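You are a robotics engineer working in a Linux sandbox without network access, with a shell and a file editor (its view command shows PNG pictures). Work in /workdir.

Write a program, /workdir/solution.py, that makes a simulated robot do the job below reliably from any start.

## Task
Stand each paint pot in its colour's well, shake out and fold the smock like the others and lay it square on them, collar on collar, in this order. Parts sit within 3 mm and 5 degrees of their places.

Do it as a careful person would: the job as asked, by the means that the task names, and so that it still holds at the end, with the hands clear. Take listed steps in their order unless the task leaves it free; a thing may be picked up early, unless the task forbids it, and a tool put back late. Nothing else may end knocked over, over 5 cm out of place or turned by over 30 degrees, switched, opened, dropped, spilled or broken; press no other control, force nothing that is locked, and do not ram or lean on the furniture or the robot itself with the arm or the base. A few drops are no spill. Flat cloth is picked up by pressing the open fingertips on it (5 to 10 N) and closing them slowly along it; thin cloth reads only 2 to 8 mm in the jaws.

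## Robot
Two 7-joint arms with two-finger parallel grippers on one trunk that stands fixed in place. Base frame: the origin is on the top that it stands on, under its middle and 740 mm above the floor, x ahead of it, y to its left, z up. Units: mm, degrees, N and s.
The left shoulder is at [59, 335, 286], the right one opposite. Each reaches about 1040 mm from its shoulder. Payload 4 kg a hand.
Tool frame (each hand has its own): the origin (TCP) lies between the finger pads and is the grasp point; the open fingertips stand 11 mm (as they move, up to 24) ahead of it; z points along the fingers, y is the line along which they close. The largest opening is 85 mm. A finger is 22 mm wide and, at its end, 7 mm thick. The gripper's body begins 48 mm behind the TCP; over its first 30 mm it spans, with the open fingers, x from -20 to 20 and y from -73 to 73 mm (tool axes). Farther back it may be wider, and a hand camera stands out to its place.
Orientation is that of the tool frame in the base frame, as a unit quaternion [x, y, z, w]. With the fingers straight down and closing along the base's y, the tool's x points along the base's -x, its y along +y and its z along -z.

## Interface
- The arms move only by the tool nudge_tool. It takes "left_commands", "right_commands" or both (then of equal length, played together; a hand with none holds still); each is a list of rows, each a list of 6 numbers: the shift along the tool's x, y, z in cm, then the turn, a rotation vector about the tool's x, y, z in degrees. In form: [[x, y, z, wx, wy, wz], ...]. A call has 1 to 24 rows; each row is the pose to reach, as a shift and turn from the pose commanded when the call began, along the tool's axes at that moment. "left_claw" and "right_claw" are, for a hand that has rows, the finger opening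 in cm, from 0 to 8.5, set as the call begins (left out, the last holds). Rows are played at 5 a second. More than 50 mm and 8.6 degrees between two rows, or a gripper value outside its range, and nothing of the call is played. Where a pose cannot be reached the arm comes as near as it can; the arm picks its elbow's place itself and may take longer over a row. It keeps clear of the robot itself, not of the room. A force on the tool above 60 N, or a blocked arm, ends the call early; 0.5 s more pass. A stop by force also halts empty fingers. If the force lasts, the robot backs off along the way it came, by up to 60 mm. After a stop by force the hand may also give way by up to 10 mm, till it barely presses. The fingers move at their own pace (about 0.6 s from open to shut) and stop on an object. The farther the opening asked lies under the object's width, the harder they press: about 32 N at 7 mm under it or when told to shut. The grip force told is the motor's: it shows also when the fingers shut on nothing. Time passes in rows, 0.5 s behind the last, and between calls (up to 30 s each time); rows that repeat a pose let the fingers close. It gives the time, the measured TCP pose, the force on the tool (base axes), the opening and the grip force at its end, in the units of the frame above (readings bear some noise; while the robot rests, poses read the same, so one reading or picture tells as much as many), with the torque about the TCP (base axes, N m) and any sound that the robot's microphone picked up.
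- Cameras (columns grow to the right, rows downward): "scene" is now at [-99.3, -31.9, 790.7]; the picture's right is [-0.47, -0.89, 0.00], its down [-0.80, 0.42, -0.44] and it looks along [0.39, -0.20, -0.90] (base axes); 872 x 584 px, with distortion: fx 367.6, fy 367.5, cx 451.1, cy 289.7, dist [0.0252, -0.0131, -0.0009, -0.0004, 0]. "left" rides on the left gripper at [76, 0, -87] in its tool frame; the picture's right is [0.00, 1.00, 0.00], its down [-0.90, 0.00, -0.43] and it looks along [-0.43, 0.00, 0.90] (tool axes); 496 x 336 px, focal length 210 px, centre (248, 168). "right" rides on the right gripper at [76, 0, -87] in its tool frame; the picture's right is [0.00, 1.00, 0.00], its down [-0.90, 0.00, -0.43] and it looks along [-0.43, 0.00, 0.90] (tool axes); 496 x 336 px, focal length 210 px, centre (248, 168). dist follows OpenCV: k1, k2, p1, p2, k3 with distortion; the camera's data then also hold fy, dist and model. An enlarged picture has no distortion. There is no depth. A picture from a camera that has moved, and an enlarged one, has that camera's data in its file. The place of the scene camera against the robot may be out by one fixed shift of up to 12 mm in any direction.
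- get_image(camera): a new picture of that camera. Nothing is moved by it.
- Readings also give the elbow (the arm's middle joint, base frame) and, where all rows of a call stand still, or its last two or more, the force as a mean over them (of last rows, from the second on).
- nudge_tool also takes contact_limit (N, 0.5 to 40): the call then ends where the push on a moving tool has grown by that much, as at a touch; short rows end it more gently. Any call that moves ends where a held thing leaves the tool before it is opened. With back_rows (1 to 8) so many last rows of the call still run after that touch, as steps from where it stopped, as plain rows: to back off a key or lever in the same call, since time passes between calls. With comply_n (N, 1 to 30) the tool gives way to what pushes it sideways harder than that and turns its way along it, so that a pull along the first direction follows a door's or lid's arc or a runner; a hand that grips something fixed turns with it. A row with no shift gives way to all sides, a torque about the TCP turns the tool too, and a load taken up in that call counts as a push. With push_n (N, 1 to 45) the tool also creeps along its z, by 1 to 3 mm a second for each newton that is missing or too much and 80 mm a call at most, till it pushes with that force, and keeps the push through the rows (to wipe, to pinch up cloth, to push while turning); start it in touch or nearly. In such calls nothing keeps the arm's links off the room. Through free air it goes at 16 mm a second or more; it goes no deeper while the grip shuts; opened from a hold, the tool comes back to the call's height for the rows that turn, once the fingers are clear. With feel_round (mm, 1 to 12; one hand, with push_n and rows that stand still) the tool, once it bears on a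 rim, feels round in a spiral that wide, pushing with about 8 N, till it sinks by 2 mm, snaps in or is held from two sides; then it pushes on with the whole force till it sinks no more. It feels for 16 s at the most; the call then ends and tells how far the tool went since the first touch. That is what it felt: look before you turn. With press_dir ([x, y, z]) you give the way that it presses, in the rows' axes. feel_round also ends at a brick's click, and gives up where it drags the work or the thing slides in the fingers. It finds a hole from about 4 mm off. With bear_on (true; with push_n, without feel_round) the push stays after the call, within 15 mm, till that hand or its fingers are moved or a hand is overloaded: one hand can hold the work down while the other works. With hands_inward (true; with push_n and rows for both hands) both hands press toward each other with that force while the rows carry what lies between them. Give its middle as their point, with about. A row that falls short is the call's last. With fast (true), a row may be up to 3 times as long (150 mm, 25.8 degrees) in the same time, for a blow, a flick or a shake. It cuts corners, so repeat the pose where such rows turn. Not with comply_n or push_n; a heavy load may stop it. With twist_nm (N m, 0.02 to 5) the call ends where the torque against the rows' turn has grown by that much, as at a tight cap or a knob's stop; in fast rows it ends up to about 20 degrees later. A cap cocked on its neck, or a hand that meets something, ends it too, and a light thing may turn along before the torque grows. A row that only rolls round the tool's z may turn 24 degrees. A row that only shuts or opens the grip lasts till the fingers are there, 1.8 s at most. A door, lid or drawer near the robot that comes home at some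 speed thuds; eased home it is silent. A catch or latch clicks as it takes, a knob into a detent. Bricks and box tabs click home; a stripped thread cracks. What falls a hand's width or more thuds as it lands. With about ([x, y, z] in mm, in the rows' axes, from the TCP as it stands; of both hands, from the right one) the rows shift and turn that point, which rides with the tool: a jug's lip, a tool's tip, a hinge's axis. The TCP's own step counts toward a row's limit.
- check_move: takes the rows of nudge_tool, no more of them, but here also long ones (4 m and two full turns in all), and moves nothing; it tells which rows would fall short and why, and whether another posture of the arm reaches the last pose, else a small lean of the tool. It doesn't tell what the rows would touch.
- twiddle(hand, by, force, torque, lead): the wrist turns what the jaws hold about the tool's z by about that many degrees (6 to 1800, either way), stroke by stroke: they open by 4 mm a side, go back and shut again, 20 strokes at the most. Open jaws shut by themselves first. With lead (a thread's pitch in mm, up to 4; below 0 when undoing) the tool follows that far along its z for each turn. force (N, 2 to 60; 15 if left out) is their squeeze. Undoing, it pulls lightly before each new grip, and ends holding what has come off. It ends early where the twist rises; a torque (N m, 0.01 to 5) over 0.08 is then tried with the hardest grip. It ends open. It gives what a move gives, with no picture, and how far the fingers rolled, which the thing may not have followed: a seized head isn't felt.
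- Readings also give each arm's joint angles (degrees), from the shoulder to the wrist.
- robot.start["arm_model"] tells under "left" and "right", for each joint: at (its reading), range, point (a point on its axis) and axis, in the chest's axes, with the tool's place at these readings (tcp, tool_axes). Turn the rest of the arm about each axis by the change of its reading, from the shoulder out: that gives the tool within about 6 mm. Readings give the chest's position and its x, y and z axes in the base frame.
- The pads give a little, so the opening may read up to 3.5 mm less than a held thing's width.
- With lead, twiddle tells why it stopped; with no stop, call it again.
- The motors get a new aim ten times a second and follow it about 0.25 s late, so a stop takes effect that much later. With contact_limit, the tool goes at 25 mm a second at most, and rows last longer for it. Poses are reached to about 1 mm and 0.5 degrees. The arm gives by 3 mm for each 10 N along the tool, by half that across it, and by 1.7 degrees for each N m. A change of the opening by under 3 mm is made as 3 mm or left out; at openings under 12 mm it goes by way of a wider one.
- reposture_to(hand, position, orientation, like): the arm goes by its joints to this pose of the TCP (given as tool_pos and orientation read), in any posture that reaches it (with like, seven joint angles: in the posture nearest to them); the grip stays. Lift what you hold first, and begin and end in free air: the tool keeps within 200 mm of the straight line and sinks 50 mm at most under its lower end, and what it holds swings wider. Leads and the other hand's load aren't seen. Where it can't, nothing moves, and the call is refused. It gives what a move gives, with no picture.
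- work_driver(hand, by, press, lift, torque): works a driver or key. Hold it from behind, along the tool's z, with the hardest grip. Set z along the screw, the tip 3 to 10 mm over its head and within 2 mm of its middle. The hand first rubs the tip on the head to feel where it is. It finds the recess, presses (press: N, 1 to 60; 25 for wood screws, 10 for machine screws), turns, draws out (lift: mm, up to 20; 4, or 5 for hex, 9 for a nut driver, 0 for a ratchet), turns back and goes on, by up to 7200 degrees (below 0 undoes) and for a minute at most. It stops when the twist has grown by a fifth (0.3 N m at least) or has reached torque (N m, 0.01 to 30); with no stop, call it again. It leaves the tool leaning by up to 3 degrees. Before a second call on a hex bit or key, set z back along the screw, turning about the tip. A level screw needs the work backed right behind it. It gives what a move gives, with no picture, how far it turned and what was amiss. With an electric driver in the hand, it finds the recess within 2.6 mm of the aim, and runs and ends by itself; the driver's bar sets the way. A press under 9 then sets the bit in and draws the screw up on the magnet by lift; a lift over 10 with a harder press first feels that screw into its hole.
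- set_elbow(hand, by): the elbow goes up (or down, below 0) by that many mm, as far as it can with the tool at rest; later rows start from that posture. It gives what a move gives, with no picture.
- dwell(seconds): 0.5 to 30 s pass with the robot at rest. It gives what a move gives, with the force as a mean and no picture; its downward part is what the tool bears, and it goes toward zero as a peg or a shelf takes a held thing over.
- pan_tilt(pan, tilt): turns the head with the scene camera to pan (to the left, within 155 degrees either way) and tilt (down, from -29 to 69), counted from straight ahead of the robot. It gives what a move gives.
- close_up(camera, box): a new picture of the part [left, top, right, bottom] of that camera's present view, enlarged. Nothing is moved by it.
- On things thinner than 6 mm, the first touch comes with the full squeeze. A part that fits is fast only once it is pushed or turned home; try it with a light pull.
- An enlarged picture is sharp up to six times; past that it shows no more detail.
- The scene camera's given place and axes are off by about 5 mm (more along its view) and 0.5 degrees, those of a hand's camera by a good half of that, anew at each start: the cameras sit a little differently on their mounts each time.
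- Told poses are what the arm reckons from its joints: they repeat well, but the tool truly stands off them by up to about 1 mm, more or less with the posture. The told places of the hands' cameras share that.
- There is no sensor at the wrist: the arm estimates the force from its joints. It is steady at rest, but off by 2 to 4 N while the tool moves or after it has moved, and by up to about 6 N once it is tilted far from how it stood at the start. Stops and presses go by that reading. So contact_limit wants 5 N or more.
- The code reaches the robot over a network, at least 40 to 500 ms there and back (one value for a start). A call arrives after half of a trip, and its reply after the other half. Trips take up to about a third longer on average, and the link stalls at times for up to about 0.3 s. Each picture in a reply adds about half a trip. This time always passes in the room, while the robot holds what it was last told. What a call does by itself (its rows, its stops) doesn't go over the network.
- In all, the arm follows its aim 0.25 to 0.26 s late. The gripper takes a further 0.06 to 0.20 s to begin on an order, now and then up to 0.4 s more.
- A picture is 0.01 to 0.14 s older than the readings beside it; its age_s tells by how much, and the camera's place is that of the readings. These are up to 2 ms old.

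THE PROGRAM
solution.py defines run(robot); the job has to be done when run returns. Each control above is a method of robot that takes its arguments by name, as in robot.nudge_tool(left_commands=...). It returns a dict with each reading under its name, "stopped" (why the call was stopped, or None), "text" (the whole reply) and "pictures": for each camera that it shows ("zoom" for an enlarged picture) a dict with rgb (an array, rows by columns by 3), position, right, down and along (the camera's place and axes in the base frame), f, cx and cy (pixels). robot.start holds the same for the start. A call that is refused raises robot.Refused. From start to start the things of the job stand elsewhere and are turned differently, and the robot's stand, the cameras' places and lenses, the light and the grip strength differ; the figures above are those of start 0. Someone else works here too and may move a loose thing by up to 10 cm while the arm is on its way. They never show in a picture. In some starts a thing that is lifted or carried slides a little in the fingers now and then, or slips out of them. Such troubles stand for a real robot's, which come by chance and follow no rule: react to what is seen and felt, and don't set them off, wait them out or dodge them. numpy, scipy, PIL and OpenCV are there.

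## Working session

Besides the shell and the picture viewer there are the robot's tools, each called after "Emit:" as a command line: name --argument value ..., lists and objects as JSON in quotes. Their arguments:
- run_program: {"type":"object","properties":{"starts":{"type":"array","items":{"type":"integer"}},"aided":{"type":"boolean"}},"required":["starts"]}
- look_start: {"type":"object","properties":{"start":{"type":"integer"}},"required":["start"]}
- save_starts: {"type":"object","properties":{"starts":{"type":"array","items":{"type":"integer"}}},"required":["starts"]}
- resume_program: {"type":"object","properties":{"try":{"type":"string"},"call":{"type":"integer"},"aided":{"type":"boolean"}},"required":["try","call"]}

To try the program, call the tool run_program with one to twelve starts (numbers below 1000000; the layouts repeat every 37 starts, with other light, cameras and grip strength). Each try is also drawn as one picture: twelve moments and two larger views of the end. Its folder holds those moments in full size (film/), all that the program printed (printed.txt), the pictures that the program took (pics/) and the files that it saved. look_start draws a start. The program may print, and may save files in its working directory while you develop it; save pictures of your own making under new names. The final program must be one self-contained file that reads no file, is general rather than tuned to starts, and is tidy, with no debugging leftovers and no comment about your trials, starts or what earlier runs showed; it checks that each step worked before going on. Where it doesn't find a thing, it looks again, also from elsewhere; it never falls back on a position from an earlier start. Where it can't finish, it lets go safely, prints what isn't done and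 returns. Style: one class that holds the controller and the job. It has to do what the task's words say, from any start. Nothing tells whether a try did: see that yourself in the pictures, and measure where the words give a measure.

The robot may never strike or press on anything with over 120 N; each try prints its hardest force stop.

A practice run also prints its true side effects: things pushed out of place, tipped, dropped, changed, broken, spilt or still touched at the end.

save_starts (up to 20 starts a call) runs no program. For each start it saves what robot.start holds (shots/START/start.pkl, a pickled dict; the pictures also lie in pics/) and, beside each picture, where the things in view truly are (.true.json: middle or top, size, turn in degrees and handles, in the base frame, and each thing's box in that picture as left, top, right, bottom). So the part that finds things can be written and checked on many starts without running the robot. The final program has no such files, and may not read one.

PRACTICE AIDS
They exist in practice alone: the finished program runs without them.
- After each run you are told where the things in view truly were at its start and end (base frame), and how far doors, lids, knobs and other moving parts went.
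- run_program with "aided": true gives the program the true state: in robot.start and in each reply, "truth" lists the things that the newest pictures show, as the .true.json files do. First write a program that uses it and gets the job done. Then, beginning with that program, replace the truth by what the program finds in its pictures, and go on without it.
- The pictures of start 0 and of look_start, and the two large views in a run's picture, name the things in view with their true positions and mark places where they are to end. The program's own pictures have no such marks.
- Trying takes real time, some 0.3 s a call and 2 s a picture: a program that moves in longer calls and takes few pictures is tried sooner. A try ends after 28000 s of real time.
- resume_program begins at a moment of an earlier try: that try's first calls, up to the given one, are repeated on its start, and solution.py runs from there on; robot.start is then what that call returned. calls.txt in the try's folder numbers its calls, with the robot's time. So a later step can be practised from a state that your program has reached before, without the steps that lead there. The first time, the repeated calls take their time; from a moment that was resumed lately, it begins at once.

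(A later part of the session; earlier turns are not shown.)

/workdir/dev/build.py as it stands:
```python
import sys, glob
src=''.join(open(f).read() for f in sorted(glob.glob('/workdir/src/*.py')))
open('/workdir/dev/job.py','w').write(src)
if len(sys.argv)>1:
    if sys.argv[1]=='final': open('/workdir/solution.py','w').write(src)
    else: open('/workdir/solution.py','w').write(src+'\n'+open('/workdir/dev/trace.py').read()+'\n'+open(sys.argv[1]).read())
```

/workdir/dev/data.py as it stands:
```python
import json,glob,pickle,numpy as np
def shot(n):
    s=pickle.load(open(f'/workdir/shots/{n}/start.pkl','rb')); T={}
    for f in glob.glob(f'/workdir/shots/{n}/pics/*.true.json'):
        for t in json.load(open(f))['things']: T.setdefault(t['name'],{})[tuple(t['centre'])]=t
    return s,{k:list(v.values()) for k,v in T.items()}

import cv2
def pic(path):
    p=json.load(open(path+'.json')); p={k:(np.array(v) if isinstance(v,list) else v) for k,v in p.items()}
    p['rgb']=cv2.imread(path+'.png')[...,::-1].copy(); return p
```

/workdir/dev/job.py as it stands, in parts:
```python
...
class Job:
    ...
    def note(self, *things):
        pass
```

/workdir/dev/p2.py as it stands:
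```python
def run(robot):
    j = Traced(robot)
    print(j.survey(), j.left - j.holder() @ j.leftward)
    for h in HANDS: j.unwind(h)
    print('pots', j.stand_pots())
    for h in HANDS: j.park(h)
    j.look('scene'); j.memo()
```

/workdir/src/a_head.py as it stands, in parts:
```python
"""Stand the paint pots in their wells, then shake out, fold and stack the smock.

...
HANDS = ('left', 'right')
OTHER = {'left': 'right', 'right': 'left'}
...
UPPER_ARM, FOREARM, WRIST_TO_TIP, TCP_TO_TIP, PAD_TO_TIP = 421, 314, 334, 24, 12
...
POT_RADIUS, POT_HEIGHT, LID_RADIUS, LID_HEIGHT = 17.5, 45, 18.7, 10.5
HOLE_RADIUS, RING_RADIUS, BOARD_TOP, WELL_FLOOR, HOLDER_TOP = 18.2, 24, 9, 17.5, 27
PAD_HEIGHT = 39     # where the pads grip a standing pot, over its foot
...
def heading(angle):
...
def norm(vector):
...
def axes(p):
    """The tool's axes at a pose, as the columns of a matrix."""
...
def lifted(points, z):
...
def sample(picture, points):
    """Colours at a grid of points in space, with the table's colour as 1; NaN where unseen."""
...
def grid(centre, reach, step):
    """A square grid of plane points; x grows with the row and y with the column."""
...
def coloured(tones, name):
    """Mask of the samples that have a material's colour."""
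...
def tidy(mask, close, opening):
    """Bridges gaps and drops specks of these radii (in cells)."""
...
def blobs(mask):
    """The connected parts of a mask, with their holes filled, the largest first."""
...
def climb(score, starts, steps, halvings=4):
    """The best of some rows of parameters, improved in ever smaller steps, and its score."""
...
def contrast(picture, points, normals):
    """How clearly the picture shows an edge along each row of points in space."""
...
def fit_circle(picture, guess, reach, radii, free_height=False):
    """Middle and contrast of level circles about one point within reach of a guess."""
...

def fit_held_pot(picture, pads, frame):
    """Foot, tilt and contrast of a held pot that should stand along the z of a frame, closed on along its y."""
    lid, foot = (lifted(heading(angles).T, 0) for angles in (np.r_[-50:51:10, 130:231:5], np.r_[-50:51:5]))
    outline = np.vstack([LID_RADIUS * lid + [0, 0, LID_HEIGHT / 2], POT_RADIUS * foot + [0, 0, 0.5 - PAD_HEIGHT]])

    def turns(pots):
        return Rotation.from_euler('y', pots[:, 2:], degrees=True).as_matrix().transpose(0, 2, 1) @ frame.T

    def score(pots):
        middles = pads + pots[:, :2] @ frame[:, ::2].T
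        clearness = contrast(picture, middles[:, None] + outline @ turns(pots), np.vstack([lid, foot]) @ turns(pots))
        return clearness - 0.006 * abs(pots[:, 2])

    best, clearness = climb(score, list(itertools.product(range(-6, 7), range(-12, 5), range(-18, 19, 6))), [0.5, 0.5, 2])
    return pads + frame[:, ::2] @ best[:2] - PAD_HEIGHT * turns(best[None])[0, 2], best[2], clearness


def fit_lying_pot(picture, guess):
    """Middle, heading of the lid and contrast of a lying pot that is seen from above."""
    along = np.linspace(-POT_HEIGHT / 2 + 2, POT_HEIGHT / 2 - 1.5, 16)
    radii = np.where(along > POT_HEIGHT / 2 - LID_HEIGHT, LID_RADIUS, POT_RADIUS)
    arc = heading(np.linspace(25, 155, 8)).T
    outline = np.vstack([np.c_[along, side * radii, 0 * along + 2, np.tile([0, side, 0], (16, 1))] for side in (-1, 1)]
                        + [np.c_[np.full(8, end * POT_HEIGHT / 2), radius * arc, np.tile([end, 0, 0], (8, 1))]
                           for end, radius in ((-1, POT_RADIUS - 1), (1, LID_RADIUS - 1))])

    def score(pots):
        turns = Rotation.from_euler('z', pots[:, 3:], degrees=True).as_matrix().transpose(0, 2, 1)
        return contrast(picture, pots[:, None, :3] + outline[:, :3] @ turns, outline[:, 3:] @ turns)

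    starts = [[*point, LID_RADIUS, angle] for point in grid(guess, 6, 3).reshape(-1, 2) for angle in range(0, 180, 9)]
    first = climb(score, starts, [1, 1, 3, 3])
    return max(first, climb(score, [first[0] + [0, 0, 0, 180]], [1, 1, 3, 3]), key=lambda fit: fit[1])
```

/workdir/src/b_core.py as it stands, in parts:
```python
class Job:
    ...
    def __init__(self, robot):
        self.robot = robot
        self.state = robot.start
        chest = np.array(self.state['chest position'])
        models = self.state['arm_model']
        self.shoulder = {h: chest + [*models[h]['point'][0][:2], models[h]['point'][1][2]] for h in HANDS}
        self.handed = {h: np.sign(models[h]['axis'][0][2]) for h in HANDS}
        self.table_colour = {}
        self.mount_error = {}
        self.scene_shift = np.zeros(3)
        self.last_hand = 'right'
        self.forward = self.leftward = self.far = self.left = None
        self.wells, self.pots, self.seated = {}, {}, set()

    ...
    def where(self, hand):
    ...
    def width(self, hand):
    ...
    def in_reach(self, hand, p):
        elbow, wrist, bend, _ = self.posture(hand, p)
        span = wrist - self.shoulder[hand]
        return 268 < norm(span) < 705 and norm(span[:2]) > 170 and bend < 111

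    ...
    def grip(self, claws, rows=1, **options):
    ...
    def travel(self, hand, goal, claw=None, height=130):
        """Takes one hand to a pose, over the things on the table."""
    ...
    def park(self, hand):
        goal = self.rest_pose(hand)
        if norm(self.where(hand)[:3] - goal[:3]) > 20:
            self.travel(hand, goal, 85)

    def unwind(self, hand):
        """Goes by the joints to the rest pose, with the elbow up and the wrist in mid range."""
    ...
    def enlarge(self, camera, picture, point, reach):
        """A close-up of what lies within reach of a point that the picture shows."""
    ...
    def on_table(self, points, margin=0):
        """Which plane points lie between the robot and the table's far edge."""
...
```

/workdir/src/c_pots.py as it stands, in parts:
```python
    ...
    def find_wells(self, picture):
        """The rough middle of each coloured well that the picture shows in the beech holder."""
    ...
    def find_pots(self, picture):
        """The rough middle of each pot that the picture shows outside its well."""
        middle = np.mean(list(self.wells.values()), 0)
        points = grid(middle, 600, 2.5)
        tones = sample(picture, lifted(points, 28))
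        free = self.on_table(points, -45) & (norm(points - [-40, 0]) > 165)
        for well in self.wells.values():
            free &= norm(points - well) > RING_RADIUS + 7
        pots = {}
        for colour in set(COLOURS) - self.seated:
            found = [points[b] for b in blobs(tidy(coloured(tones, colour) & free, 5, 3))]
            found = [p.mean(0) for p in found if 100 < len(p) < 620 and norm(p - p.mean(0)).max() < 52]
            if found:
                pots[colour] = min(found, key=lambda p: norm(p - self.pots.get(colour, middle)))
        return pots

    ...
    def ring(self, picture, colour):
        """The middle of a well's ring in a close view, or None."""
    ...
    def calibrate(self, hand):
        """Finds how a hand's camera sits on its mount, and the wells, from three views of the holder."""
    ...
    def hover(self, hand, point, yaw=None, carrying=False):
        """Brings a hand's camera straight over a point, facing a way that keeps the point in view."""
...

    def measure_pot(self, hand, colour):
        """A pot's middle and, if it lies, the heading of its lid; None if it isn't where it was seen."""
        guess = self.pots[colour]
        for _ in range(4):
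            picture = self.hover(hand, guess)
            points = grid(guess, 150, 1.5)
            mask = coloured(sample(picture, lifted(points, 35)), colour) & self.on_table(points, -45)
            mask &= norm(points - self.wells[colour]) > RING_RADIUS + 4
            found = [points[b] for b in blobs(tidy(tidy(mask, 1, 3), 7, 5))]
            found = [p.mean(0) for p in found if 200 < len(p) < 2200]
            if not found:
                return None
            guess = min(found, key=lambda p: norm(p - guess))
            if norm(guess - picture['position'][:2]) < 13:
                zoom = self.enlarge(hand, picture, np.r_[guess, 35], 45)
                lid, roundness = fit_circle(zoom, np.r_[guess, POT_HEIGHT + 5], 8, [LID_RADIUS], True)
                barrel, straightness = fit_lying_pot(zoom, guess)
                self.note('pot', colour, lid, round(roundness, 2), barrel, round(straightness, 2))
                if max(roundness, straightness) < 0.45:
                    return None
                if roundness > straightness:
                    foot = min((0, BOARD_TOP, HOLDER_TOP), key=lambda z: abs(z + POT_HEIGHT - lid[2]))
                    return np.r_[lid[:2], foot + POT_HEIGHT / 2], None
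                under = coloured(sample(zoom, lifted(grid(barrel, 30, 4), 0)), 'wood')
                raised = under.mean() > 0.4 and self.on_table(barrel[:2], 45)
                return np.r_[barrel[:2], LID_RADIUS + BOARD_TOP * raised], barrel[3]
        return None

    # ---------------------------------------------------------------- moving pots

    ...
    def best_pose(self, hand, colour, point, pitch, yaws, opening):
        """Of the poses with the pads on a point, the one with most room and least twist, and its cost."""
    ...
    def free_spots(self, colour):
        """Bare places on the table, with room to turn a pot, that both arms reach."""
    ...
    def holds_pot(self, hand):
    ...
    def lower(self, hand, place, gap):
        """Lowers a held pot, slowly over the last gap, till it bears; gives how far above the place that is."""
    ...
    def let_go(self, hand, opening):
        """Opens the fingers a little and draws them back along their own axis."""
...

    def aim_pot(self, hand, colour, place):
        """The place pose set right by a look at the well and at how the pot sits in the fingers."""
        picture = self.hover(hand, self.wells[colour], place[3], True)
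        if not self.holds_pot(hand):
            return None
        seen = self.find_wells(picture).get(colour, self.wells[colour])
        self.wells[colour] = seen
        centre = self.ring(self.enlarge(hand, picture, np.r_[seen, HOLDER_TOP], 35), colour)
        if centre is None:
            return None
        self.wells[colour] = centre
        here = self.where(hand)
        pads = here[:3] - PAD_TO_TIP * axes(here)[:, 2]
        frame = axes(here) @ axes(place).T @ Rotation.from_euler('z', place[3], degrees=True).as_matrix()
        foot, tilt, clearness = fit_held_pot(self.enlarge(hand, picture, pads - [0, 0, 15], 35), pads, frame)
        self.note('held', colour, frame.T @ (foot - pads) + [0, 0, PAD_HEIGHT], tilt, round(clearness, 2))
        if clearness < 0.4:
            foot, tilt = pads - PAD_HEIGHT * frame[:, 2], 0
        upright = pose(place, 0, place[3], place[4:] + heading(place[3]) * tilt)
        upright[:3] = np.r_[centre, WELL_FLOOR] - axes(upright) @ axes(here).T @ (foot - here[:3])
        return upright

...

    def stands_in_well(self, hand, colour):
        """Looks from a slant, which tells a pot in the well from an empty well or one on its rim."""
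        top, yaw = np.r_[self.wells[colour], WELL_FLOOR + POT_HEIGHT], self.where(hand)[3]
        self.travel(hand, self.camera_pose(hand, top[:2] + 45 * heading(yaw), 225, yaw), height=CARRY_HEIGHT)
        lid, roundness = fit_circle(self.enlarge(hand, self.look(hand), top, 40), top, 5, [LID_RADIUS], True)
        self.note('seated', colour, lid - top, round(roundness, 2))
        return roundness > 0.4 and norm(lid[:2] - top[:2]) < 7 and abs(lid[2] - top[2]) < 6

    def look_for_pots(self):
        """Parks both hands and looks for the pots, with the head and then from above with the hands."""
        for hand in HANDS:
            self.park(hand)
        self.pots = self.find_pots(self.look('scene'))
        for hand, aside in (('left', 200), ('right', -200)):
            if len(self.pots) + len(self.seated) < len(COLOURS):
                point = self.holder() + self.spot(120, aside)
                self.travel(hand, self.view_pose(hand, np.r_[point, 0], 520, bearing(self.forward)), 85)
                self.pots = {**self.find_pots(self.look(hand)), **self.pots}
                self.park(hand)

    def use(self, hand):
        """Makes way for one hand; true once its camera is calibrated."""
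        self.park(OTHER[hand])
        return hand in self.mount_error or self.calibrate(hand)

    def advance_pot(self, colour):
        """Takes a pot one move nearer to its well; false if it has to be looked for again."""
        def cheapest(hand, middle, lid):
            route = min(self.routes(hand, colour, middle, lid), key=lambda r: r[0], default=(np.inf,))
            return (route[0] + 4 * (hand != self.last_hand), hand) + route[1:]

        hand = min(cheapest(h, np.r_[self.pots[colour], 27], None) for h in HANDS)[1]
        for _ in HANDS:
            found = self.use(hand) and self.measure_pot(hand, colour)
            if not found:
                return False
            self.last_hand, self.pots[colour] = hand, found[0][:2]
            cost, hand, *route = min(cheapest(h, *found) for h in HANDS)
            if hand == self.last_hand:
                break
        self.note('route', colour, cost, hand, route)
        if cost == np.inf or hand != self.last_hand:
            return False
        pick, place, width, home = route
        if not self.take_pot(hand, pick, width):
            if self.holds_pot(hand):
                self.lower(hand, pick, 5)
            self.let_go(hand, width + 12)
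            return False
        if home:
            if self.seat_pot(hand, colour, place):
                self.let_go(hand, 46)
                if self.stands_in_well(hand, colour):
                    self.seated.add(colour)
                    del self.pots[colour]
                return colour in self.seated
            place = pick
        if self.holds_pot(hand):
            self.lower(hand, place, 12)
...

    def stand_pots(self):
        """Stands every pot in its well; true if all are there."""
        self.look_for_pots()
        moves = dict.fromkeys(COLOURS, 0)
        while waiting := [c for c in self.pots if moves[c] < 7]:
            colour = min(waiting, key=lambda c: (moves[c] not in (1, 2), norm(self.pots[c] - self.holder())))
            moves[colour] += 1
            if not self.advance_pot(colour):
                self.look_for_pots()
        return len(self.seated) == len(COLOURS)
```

View /workdir/dev/v.jpg

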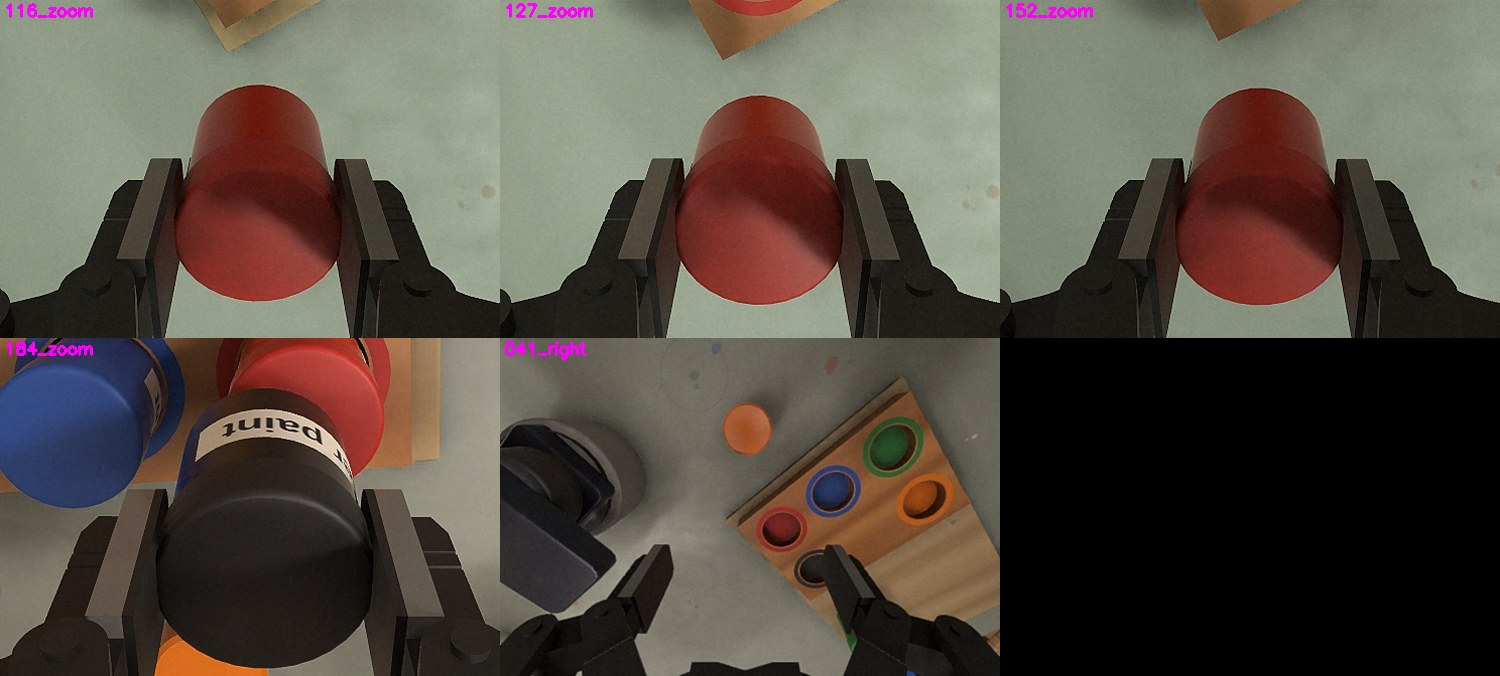

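```bash
cd /workdir; grep -h -A1 "right_claw=2.9\|left_claw=2.9" runs/024*/log.txt | grep -o "w=[0-9.]*" | tr '\n' ' '; python - <<'E'
import sys; sys.path.insert(0,'/workdir/dev')
from data import *
print(sorted({t['tilt'] for n in range(37) for t in shot(n)[1]['paint pot']}))
a=open('src/a_head.py').read()
i=a.index("def fit_held_pot"); k=a.index("def fit_lying_pot")
a=a[:i]+'''def fit_held_pot(picture, foot, frame):
    """Shift (along x and z of a frame) from its expected foot, and contrast, of a pot that is gripped along y."""
    lid, base = (lifted(heading(angles).T, 0) for angles in (np.r_[130:231:5], np.r_[-50:51:5]))
    outline = np.vstack([LID_RADIUS * lid + [0, 0, POT_HEIGHT - 0.5], POT_RADIUS * base + [0, 0, 0.5]]) @ frame.T
    normals = np.vstack([lid, base]) @ frame.T
    return climb(lambda shifts: contrast(picture, foot + (shifts @ frame[:, ::2].T)[:, None] + outline, normals),
                 list(itertools.product(range(-9, 10), range(-14, 10))), [0.5, 0.5])


'''+a[k:]
open('src/a_head.py','w').write(a)
b=open('src/b_core.py').read()
b=b.replace("""        return 268 < norm(span) < 705 and norm(span[:2]) > 170 and bend < 111""","""        apart = norm(wrist[:2] - self.shoulder[OTHER[hand]][:2]) > 200 and norm(wrist[:2]) > 90
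        return 268 < norm(span) < 705 and norm(span[:2]) > 170 and bend < 111 and apart""")
b=b.replace("""        if norm(self.where(hand)[:3] - goal[:3]) > 20:
            self.travel(hand, goal, 85)
""","""        if norm(self.where(hand)[:3] - goal[:3]) > 40 and not self.travel(hand, goal, 85):
            self.unwind(hand)
""")
b=b.replace("self.last_hand = 'right'\n","self.last_hand, self.lid_width = 'right', 2 * LID_RADIUS\n")
open('src/b_core.py','w').write(b)
c=open('src/c_pots.py').read()
c=c.replace("free = self.on_table(points, -45) & (norm(points - [-40, 0]) > 165)","free = self.on_table(points, -45)")
c=c.replace("""            if found:
                pots[colour]""","""            found = [p for p in found if norm(p - [-30, 0]) > 115]
            if found:
                pots[colour]""")
i=c.index("    def measure_pot("); k=c.index("    # ---------------------------------------------------------------- moving pots")
c=c[:i]+'''    def measure_pot(self, hand, colour):
        """A pot's middle and, if it lies, the heading of its lid; None if it isn't where it was seen."""
        guess = self.pots[colour]
        for _ in range(4):
            picture = self.hover(hand, guess)
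            points = grid(guess, 150, 1.5)
            mask = coloured(sample(picture, lifted(points, 35)), colour) & self.on_table(points, -45)
            mask &= norm(points - self.wells[colour]) > RING_RADIUS + 4
            found = [points[b] for b in blobs(tidy(tidy(mask, 1, 3), 7, 5))]
            found = [p.mean(0) for p in found if 200 < len(p) < 2200]
            guess = min(found, key=lambda p: norm(p - guess), default=guess)
            if norm(guess - picture['position'][:2]) < 13:
                zoom = self.enlarge(hand, picture, np.r_[guess, 35], 45)
                lid, roundness = fit_circle(zoom, np.r_[guess, POT_HEIGHT + 5], 8 if found else 18, [LID_RADIUS], True)
                barrel, straightness = fit_lying_pot(zoom, guess)
                self.note('pot', colour, lid, round(roundness, 2), barrel, round(straightness, 2))
                if max(roundness, straightness) < 0.5:
                    return None
                around = sample(zoom, lifted(grid(guess, 32, 4), 0))
                on_wood = coloured(around, 'wood').sum() > coloured(around, 'table').sum() and self.on_table(guess, 40)
                if roundness < straightness:
                    return np.r_[barrel[:2], LID_RADIUS + BOARD_TOP * on_wood], barrel[3]
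                foot = min((0, BOARD_TOP, HOLDER_TOP)[int(on_wood):], key=lambda z: abs(z + POT_HEIGHT - lid[2]))
                return np.r_[lid[:2], foot + POT_HEIGHT / 2], None
        return None

'''+c[k:]
i=c.index("    def aim_pot("); k=c.index("    def stands_in_well")
c=c[:i]+'''    def aim_pot(self, hand, colour, place, slack):
        """The place pose set right by a look at the well and at the held pot; None if the pot has slid."""
        picture = self.hover(hand, self.wells[colour], place[3], True)
        if not self.holds_pot(hand):
            return None
        self.wells[colour] = self.find_wells(picture).get(colour, self.wells[colour])
        centre = self.ring(self.enlarge(hand, picture, np.r_[self.wells[colour], HOLDER_TOP], 35), colour)
        if centre is None:
            return None
        self.wells[colour] = centre
        here = self.where(hand)
        upright = axes(place) @ axes(here).T
        frame = upright.T @ Rotation.from_euler('z', place[3], degrees=True).as_matrix()
        foot = here[:3] - PAD_TO_TIP * axes(here)[:, 2] - PAD_HEIGHT * frame[:, 2]
        shift, clearness = fit_held_pot(self.enlarge(hand, picture, foot + [0, 0, 25], 35), foot, frame)
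        self.note('held', colour, shift, round(clearness, 2))
        if clearness > 0.5:
            if norm(shift) > slack:
                return None
            foot = foot + frame[:, ::2] @ shift
        return np.r_[np.r_[centre, WELL_FLOOR] - upright @ (foot - here[:3]), place[3:]]

    def seat_pot(self, hand, colour, place, slack):
        """Lowers the held pot into its well, feeling for it if it meets the rim; true once it is in."""
        goal = self.aim_pot(hand, colour, place, slack)
        if goal is None:
            return False
        depth = HOLDER_TOP - WELL_FLOOR
        if self.lower(hand, goal, depth + 4) > depth - 2.5 and self.holds_pot(hand):
            self.note('rim', colour, self.where(hand) - goal)
            self.grip({hand: None}, 2, push_n=7, feel_round=3, press_dir=(-axes(goal)[2]).tolist())
        self.note('seat', colour, self.where(hand) - goal)
        return self.holds_pot(hand) and self.where(hand)[2] - goal[2] < depth - 2.5

    def put_aside(self, hand, colour, pick, tip_over):
        """Sets the held pot down on a free spot, upright or else so slanted that it comes to lie."""
        pitch = pick[4:] @ heading(pick[3])
        height, pitch = (33, max(pitch, 0) + 62) if tip_over else (PAD_HEIGHT, pitch)
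        options = [self.best_pose(hand, colour, np.r_[spot, height], pitch, np.arange(0, 360, 15), 50)
                   for spot in self.free_spots(colour)]
        cost, place = min(options, key=lambda option: option[0], default=(np.inf, None))
        self.lower(hand, pick if cost == np.inf else place, 20)

'''+c[k:]
c=c.replace("""    def use(self, hand):
        \"\"\"Makes way for one hand; true once its camera is calibrated.\"\"\"
        self.park(OTHER[hand])
        return hand in self.mount_error or self.calibrate(hand)

""","")
c=c.replace("""            found = self.use(hand) and self.measure_pot(hand, colour)
""","""            self.park(OTHER[hand])
            found = self.measure_pot(hand, colour)
""")
i=c.index("        if home:\n            if self.seat_pot"); k=c.index("    def stand_pots")
c=c[:i]+'''        if found[1] is None:
            self.lid_width = max(self.lid_width, self.width(hand))
        upside_down = found[1] is None and self.width(hand) < self.lid_width - 1.6
        if home and not upside_down and self.seat_pot(hand, colour, place, 3.5 + 1.5 * earlier_moves):
            self.let_go(hand, 46)
            if self.stands_in_well(hand, colour):
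                self.seated.add(colour)
                del self.pots[colour]
            return colour in self.seated
        if self.holds_pot(hand) and (home or upside_down):
            self.put_aside(hand, colour, pick, upside_down)
        elif self.holds_pot(hand):
            self.lower(hand, place, 14)
        arrived, here = self.holds_pot(hand), self.where(hand)
        self.pots[colour] = (here[:3] - PAD_TO_TIP * axes(here)[:, 2])[:2]
        self.let_go(hand, width + 14)
        return arrived

'''+c[k:]
c=c.replace("def advance_pot(self, colour):","def advance_pot(self, colour, earlier_moves):")
c=c.replace("""            moves[colour] += 1
            if not self.advance_pot(colour):
                self.look_for_pots()
""","""            if not self.advance_pot(colour, moves[colour]):
                self.look_for_pots()
            moves[colour] += 1
""").replace("moves[c] < 7]","moves[c] < 10]").replace("moves[c] not in (1, 2)","not 0 < moves[c] < 5")
c=c.replace("""        self.look_for_pots()
        moves = dict""","""        for hand in HANDS:
            self.park(OTHER[hand])
            if not (self.calibrate(hand) or self.calibrate(hand)):
                return False
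        self.look_for_pots()
        moves = dict""")
c=c.replace("""        for hand, aside in (('left', 200), ('right', -200)):""","""        for hand, ahead, aside in (('left', 120, 200), ('right', 120, -200), ('right', -60, -60)):""").replace("self.spot(120, aside)","self.spot(ahead, aside)")
open('src/c_pots.py','w').write(c)
E
python dev/build.py dev/p2.py
```

```text
w=2.9 w=37.5 w=2.9 w=37.5 w=2.9 w=37.5 w=2.9 w=37.5 w=2.9 w=37.5 w=2.9 w=37.5 w=2.9 w=37.7 w=2.9 w=29.1 w=2.9 w=37.7 w=2.9 w=37.7 w=2.9 w=37.7 w=2.9 w=37.7 w=2.9 w=37.7 w=2.9 w=38.0 w=2.9 w=37.6 w=2.9 w=37.6 w=2.9 w=37.2 w=2.9 w=37.6 w=2.9 w=37.6 w=2.9 w=37.2 w=2.9 w=37.5 w=2.9 w=37.5 w=2.9 w=38.1 w=2.9 w=37.5 [0, 88, 89]
```

Emit:
run_program --starts '[0,6,8,10,24,13]' --aided true

```text
start 0: the program ran to its end; ended at 368 s after 277 calls; force stops 0; side effects: none; picture: runs/025_start0/film.png
truly, at the start (base frame, mm): paint pot middle [324.0, 339.0, 23.0], turned -69.0 degrees; paint pot middle [376.0, 106.0, 32.0], turned -87.0 degrees; paint pot middle [315.0, 97.0, 32.0], turned 100.0 degrees; paint pot middle [397.0, 306.0, 19.0], turned 169.0 degrees; paint pot middle [324.0, 198.0, 32.0], turned -162.0 degrees; yellow painting smock middle [-31.0, -627.0, 32.0], its own corners (two of the hem, then the upper outer ends) [[4.0, -698.0, 1.0], [-32.0, -635.0, 1.0], [41.0, -543.0, 1.0], [-80.0, -708.0, 1.0]], the middle of its top edge [-43.0, -541.0, 5.0], 21% lying open; pots board middle [270.0, 165.0, 5.0], turned 90.0 degrees; beech pot holder middle [188.0, 165.0, 18.0], turned 90.0 degrees
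truly, at the end (base frame, mm): paint pot middle [157.0, 107.0, 40.0], turned -69.0 degrees; paint pot middle [157.0, 164.0, 40.0], turned -72.0 degrees; paint pot middle [158.0, 223.0, 40.0], turned 55.0 degrees; paint pot middle [205.0, 122.0, 44.0], turned 34.0 degrees; paint pot middle [217.0, 223.0, 40.0], turned -147.0 degrees; yellow painting smock middle [-31.0, -627.0, 32.0], its own corners (two of the hem, then the upper outer ends) [[4.0, -698.0, 1.0], [-32.0, -635.0, 1.0], [41.0, -543.0, 1.0], [-80.0, -708.0, 1.0]], the middle of its top edge [-43.0, -541.0, 5.0], 21% lying open; folded smock middle [287.0, -570.0, 40.0], turned 96.0 degrees
True 508.0
pots True

start 6: the program ran to its end; ended at 301 s after 188 calls; force stops 0; side effects: none; picture: runs/025_start6/film.png
truly, at the start (base frame, mm): paint pot middle [180.0, 313.0, 23.0], turned -180.0 degrees; paint pot middle [396.0, 139.0, 32.0], turned 2.0 degrees; paint pot middle [353.0, 199.0, 32.0], turned 94.0 degrees; paint pot middle [299.0, 267.0, 32.0], turned 93.0 degrees; paint pot middle [265.0, 187.0, 32.0], turned 29.0 degrees; yellow painting smock middle [607.0, -610.0, 32.0], its own corners (two of the hem, then the upper outer ends) [[649.0, -677.0, 2.0], [607.0, -618.0, 1.0], [670.0, -519.0, 1.0], [566.0, -695.0, 1.0]], the middle of its top edge [586.0, -526.0, 5.0], 20% lying open; folded smock middle [751.0, -326.0, 40.0], turned 123.0 degrees; pots board middle [251.0, 130.0, 5.0], turned 135.0 degrees; folded smock middle [742.0, -332.0, 19.0], turned 121.0 degrees; smock board middle [749.0, -333.0, 5.0], turned 122.0 degrees; beech pot holder middle [193.0, 72.0, 18.0], turned 135.0 degrees
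truly, at the end (base frame, mm): paint pot middle [214.0, 10.0, 40.0], turned 151.0 degrees; paint pot middle [173.0, 52.0, 40.0], turned 32.0 degrees; paint pot middle [130.0, 93.0, 40.0], turned 104.0 degrees; paint pot middle [256.0, 53.0, 40.0], turned 87.0 degrees; paint pot middle [174.0, 136.0, 40.0], turned 30.0 degrees; yellow painting smock middle [607.0, -610.0, 32.0], its own corners (two of the hem, then the upper outer ends) [[649.0, -677.0, 2.0], [607.0, -618.0, 1.0], [670.0, -519.0, 1.0], [566.0, -695.0, 1.0]], the middle of its top edge [586.0, -526.0, 5.0], 20% lying open; folded smock middle [751.0, -326.0, 40.0], turned 123.0 degrees; folded smock middle [742.0, -332.0, 19.0], turned 121.0 degrees
True 298.84725045806545
pots True

start 8: the program ran to its end; ended at 328 s after 226 calls; force stops 0; side effects: none; picture: runs/025_start8/film.png
truly, at the start (base frame, mm): paint pot middle [283.0, 74.0, 23.0], turned -9.0 degrees; paint pot middle [462.0, -117.0, 19.0], turned -96.0 degrees; paint pot middle [315.0, -153.0, 32.0], turned 100.0 degrees; paint pot middle [380.0, -20.0, 32.0], turned 83.0 degrees; paint pot middle [292.0, -63.0, 32.0], turned -82.0 degrees; yellow painting smock middle [-12.0, -840.0, 32.0], its own corners (two of the hem, then the upper outer ends) [[0.0, -918.0, 1.0], [-15.0, -847.0, 1.0], [82.0, -782.0, 1.0], [-84.0, -901.0, 1.0]], the middle of its top edge [3.0, -755.0, 5.0], 21% lying open; folded smock middle [309.0, -815.0, 40.0], turned 104.0 degrees; folded smock middle [299.0, -828.0, 19.0], turned 102.0 degrees; smock board middle [305.0, -821.0, 5.0], turned 103.0 degrees; pots board middle [270.0, -85.0, 5.0], turned 90.0 degrees; beech pot holder middle [188.0, -85.0, 18.0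], turned 90.0 degrees
truly, at the end (base frame, mm): paint pot middle [159.0, -144.0, 40.0], turned -9.0 degrees; paint pot middle [159.0, -86.0, 40.0], turned -4.0 degrees; paint pot middle [144.0, -42.0, 44.0], turned 130.0 degrees; paint pot middle [220.0, -143.0, 40.0], turned 84.0 degrees; paint pot middle [219.0, -27.0, 40.0], turned -68.0 degrees; yellow painting smock middle [-12.0, -840.0, 32.0], its own corners (two of the hem, then the upper outer ends) [[0.0, -918.0, 1.0], [-15.0, -847.0, 1.0], [82.0, -782.0, 1.0], [-84.0, -901.0, 1.0]], the middle of its top edge [3.0, -755.0, 5.0], 21% lying open
True 508.0
pots True

start 10: the program ran to its end; ended at 339 s after 245 calls; force stops 0; side effects: none; picture: runs/025_start10/film.png
truly, at the start (base frame, mm): paint pot middle [356.0, 285.0, 23.0], turned 135.0 degrees; paint pot middle [382.0, 81.0, 32.0], turned 75.0 degrees; paint pot middle [315.0, 47.0, 32.0], turned 100.0 degrees; paint pot middle [404.0, 211.0, 32.0], turned 38.0 degrees; paint pot middle [409.0, -22.0, 18.0], turned 0.0 degrees; yellow painting smock middle [-19.0, -632.0, 32.0], its own corners (two of the hem, then the upper outer ends) [[-44.0, -707.0, 1.0], [-25.0, -636.0, 1.0], [92.0, -623.0, 1.0], [-110.0, -653.0, 1.0]], the middle of its top edge [34.0, -563.0, 5.0], 21% lying open; pots board middle [270.0, 115.0, 5.0], turned 90.0 degrees
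truly, at the end (base frame, mm): paint pot middle [157.0, 56.0, 40.0], turned 148.0 degrees; paint pot middle [158.0, 114.0, 40.0], turned 103.0 degrees; paint pot middle [159.0, 171.0, 40.0], turned 69.0 degrees; paint pot middle [218.0, 55.0, 40.0], turned 22.0 degrees; paint pot middle [218.0, 170.0, 40.0], turned 72.0 degrees; yellow painting smock middle [-19.0, -632.0, 32.0], its own corners (two of the hem, then the upper outer ends) [[-44.0, -707.0, 1.0], [-25.0, -636.0, 1.0], [92.0, -623.0, 1.0], [-110.0, -653.0, 1.0]], the middle of its top edge [34.0, -563.0, 5.0], 21% lying open
True 426.0
pots True

start 24: the program ran to its end; ended at 300 s after 239 calls; force stops 0; side effects: none; picture: runs/025_start24/film.png
truly, at the start (base frame, mm): paint pot middle [188.0, 319.0, 23.0], turned 132.0 degrees; paint pot middle [394.0, 156.0, 32.0], turned -9.0 degrees; paint pot middle [331.0, 114.0, 32.0], turned 145.0 degrees; paint pot middle [306.0, 233.0, 32.0], turned 170.0 degrees; paint pot middle [283.0, 162.0, 32.0], turned -165.0 degrees; yellow painting smock middle [586.0, -639.0, 32.0], its own corners (two of the hem, then the upper outer ends) [[637.0, -699.0, 2.0], [587.0, -647.0, 1.0], [634.0, -540.0, 1.0], [557.0, -729.0, 1.0]], the middle of its top edge [553.0, -559.0, 5.0], 20% lying open; pots board middle [251.0, 130.0, 5.0], turned 135.0 degrees; beech pot holder middle [193.0, 72.0, 18.0], turned 135.0 degrees; folded smock middle [816.0, -389.0, 40.0], turned 132.0 degrees
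truly, at the end (base frame, mm): paint pot middle [212.0, 11.0, 40.0], turned 113.0 degrees; paint pot middle [171.0, 52.0, 40.0], turned 11.0 degrees; paint pot middle [130.0, 93.0, 40.0], turned 175.0 degrees; paint pot middle [254.0, 54.0, 40.0], turned 170.0 degrees; paint pot middle [172.0, 136.0, 40.0], turned -150.0 degrees; yellow painting smock middle [586.0, -639.0, 32.0], its own corners (two of the hem, then the upper outer ends) [[637.0, -699.0, 2.0], [587.0, -647.0, 1.0], [634.0, -540.0, 1.0], [557.0, -729.0, 1.0]], the middle of its top edge [553.0, -559.0, 5.0], 20% lying open
True 491.01494885593866
pots True

start 13: the program ran to its end; ended at 227 s after 147 calls; force stops 0; side effects: none; picture: runs/025_start13/film.png
truly, at the start (base frame, mm): paint pot middle [263.0, 240.0, 23.0], turned -1.0 degrees; paint pot middle [400.0, 36.0, 32.0], turned -79.0 degrees; paint pot middle [385.0, -75.0, 18.0], turned 4.0 degrees; paint pot middle [382.0, 99.0, 32.0], turned 125.0 degrees; paint pot middle [315.0, 65.0, 32.0], turned 150.0 degrees; yellow painting smock middle [-29.0, -670.0, 32.0], its own corners (two of the hem, then the upper outer ends) [[-40.0, -749.0, 1.0], [-34.0, -676.0, 1.0], [78.0, -641.0, 1.0], [-115.0, -709.0, 1.0]], the middle of its top edge [10.0, -593.0, 5.0], 21% lying open; folded smock middle [306.0, -709.0, 40.0], turned 95.0 degrees; folded smock middle [294.0, -716.0, 19.0], turned 92.0 degrees; smock board middle [301.0, -714.0, 5.0], turned 94.0 degrees; pots board middle [270.0, 65.0, 5.0], turned 90.0 degrees
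truly, at the end (base frame, mm): paint pot middle [158.0, 7.0, 40.0], turned -1.0 degrees; paint pot middle [158.0, 65.0, 40.0], turned -48.0 degrees; paint pot middle [159.0, 122.0, 40.0], turned 54.0 degrees; paint pot middle [217.0, 8.0, 40.0], turned 110.0 degrees; paint pot middle [218.0, 123.0, 40.0], turned 165.0 degrees; yellow painting smock middle [-29.0, -670.0, 32.0], its own corners (two of the hem, then the upper outer ends) [[-40.0, -749.0, 1.0], [-34.0, -676.0, 1.0], [78.0, -641.0, 1.0], [-115.0, -709.0, 1.0]], the middle of its top edge [10.0, -593.0, 5.0], 21% lying open
True 440.7111901801208
pots True
```

```bash
cd /workdir; for d in runs/025*; do echo == $d; grep -E "NOTE (held|rim|calib)|REFUSED|left the|blocked|Trace" $d/log.txt | cut -c1-130; done
```

```text
== runs/025_start0
NOTE calibrate left 18 [  0.5   1.2  -3.2  -0.    0.2  -0.4 158.7 106.9 217.7 222.9 157.8 222.5 158.2 164.7 218.5 107.4] 0.1255004
NOTE calibrate right 20 [  2.   -1.3   2.6  -0.1  -0.1   0.  156.5 107.5 216.8 223.2 156.8 223.4 156.7 165.4 216.6 107.1] 0.143196
NOTE held orange [-3.  -4.4] 0.74
NOTE held orange [1.8 0.8] 0.78
NOTE held green [-0.8 -0.6] 0.55
NOTE held blue [ 1.7 -0.1] 0.81
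NOTE held red [0.8 0.9] 0.83
NOTE held black [-6.8 -8.7] 0.78
NOTE held black [-7.5 -9.3] 0.82
NOTE held black [-7.3 -8.5] 0.69
NOTE held black [ -8.3 -11. ] 0.81
NOTE held black [ -8.7 -10.3] 0.74
NOTE held black [ -8.7 -10.2] 0.74
NOTE held black [-6.2 -9.8] 0.9
== runs/025_start10
NOTE calibrate left 18 [  1.1  -1.9  -0.7  -0.3  -0.3   0.4 158.   56.9 218.7 172.5 158.6 172.9 158.3 114.7 216.2  63. ] 0.5093100
NOTE calibrate right 20 [ -0.7  -0.3  -4.4  -0.2   0.1   0.1 159.8  57.3 220.4 173.5 160.2 173.8 160.  115.5 220.1  57.1] 0.179810
NOTE held green [-6.8 -8.2] 0.65
NOTE held green [-6.9 -8.2] 0.66
NOTE held green [-8.6 -9.6] 0.62
NOTE held green [-4.1 -5.1] 0.63
NOTE held blue [-9.3 -8.7] 0.68
NOTE held blue [-9.8 -9.2] 0.71
NOTE held blue [-3.4 -2.3] 0.59
NOTE held red [-10.3 -10.3] 0.73
NOTE held red [-2.5 -1.3] 0.64
NOTE held black [ 0.  -0.8] 0.95
NOTE held orange [-2.1 -0.1] 0.83
NOTE rim orange [   0.6   -0.1   10.4 -360.    -0.    -0.2]
== runs/025_start13
NOTE calibrate left 20 [  0.3  -0.   -6.1   0.2   0.2  -0.3 159.    6.9 218.5 123.1 158.4 122.9 158.7  64.9 213.8  10.7] 5.5867640
NOTE calibrate right 20 [ -0.8  -0.7  -0.9   0.3   0.1   0.  158.7   8.8 218.7 125.  158.5 125.  158.6  66.8 219.    8.8] 0.168463
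NOTE held orange [-0.2  0. ] 0.8
NOTE held red [1.  0.1] 0.89
NOTE held black [ 0.2 -1.5] 0.98
NOTE held blue [ 0.8 -0.4] 0.76
NOTE held green [-0.2 -0.8] 0.77
== runs/025_start24
NOTE calibrate left 20 [  0.6   1.2  -0.7   0.2   0.3  -0.4 213.7  11.  173.1 135.  131.1  92.3 172.4  51.6 255.8  53.7] 0.1822845
NOTE calibrate right 20 [ -0.2   2.8   4.1  -0.1  -0.2  -0.3 212.2  11.2 172.  135.5 129.7  92.9 171.   51.9 254.6  53.9] 0.163691
NOTE held orange [-0.1 -0.2] 0.95
NOTE held green [-6.2 -6.8] 0.76
NOTE held green [-6.1 -8.3] 0.75
NOTE held green [-5.1 -7.7] 0.77
NOTE held green [-6.  -7.3] 0.8
NOTE held green [-6.8 -8.6] 0.75
NOTE held black [-1.  0.] 0.89
NOTE held blue [-2.9 -2. ] 0.92
[178] nudge_tool  real=1.2/241 t=228.9 stopped in row 3 (right hand): the held thing left the tool; the commanded pose is now the 
NOTE held red [-2.6 -5.8] 0.86
NOTE held red [ 2. -1.] 0.79
NOTE held green [ 0.8 -0.5] 0.7
== runs/025_start6
NOTE calibrate left 20 [  3.1   4.4   0.7   0.2  -0.1   0.1 212.9   9.9 172.8 135.1 130.1  92.3 171.4  51.  255.7  52.7] 0.1253998
NOTE calibrate right 20 [  0.5   1.4   2.7  -0.1   0.1  -0.2 213.7  10.1 173.8 134.9 131.3  92.3 172.5  51.1 256.4  52.7] 0.097454
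NOTE held orange [0.4 0.3] 0.81
NOTE held green [-2.2 -1.1] 0.62
NOTE held blue [ -7.1 -13.4] 0.47
NOTE held black [-8.1 -8. ] 0.81
NOTE held black [-6.9 -6.6] 0.85
NOTE held black [-4.4 -2.2] 0.72
NOTE held red [-3.6 -8.9] 0.76
NOTE held red [-1.5 -2.3] 0.46
== runs/025_start8
NOTE calibrate left 20 [   1.4   -0.7   -2.4   -0.1   -0.2    0.3  155.7 -143.   217.1  -27.4  156.9  -26.7  156.2  -84.9  215.8 -
NOTE calibrate right 20 [   1.6   -1.5   -2.6   -0.1   -0.1   -0.5  159.  -144.9  218.   -27.8  157.8  -28.2  158.4  -86.6  219.4 
NOTE held orange [-1.3 -2.2] 0.62
NOTE held green [-9.8 -8.9] 0.72
NOTE held green [-8.8 -8.1] 0.71
NOTE held green [-9.5 -9.1] 0.69
NOTE held green [-8.4 -9.1] 0.73
NOTE held green [-7.2 -8.2] 0.68
NOTE held red [1.6 1.3] 0.9
NOTE held black [-2.  -1.3] 0.66
NOTE held blue [-0.1  0.8] 0.83
NOTE held green [-8.1 -7.1] 0.73
```

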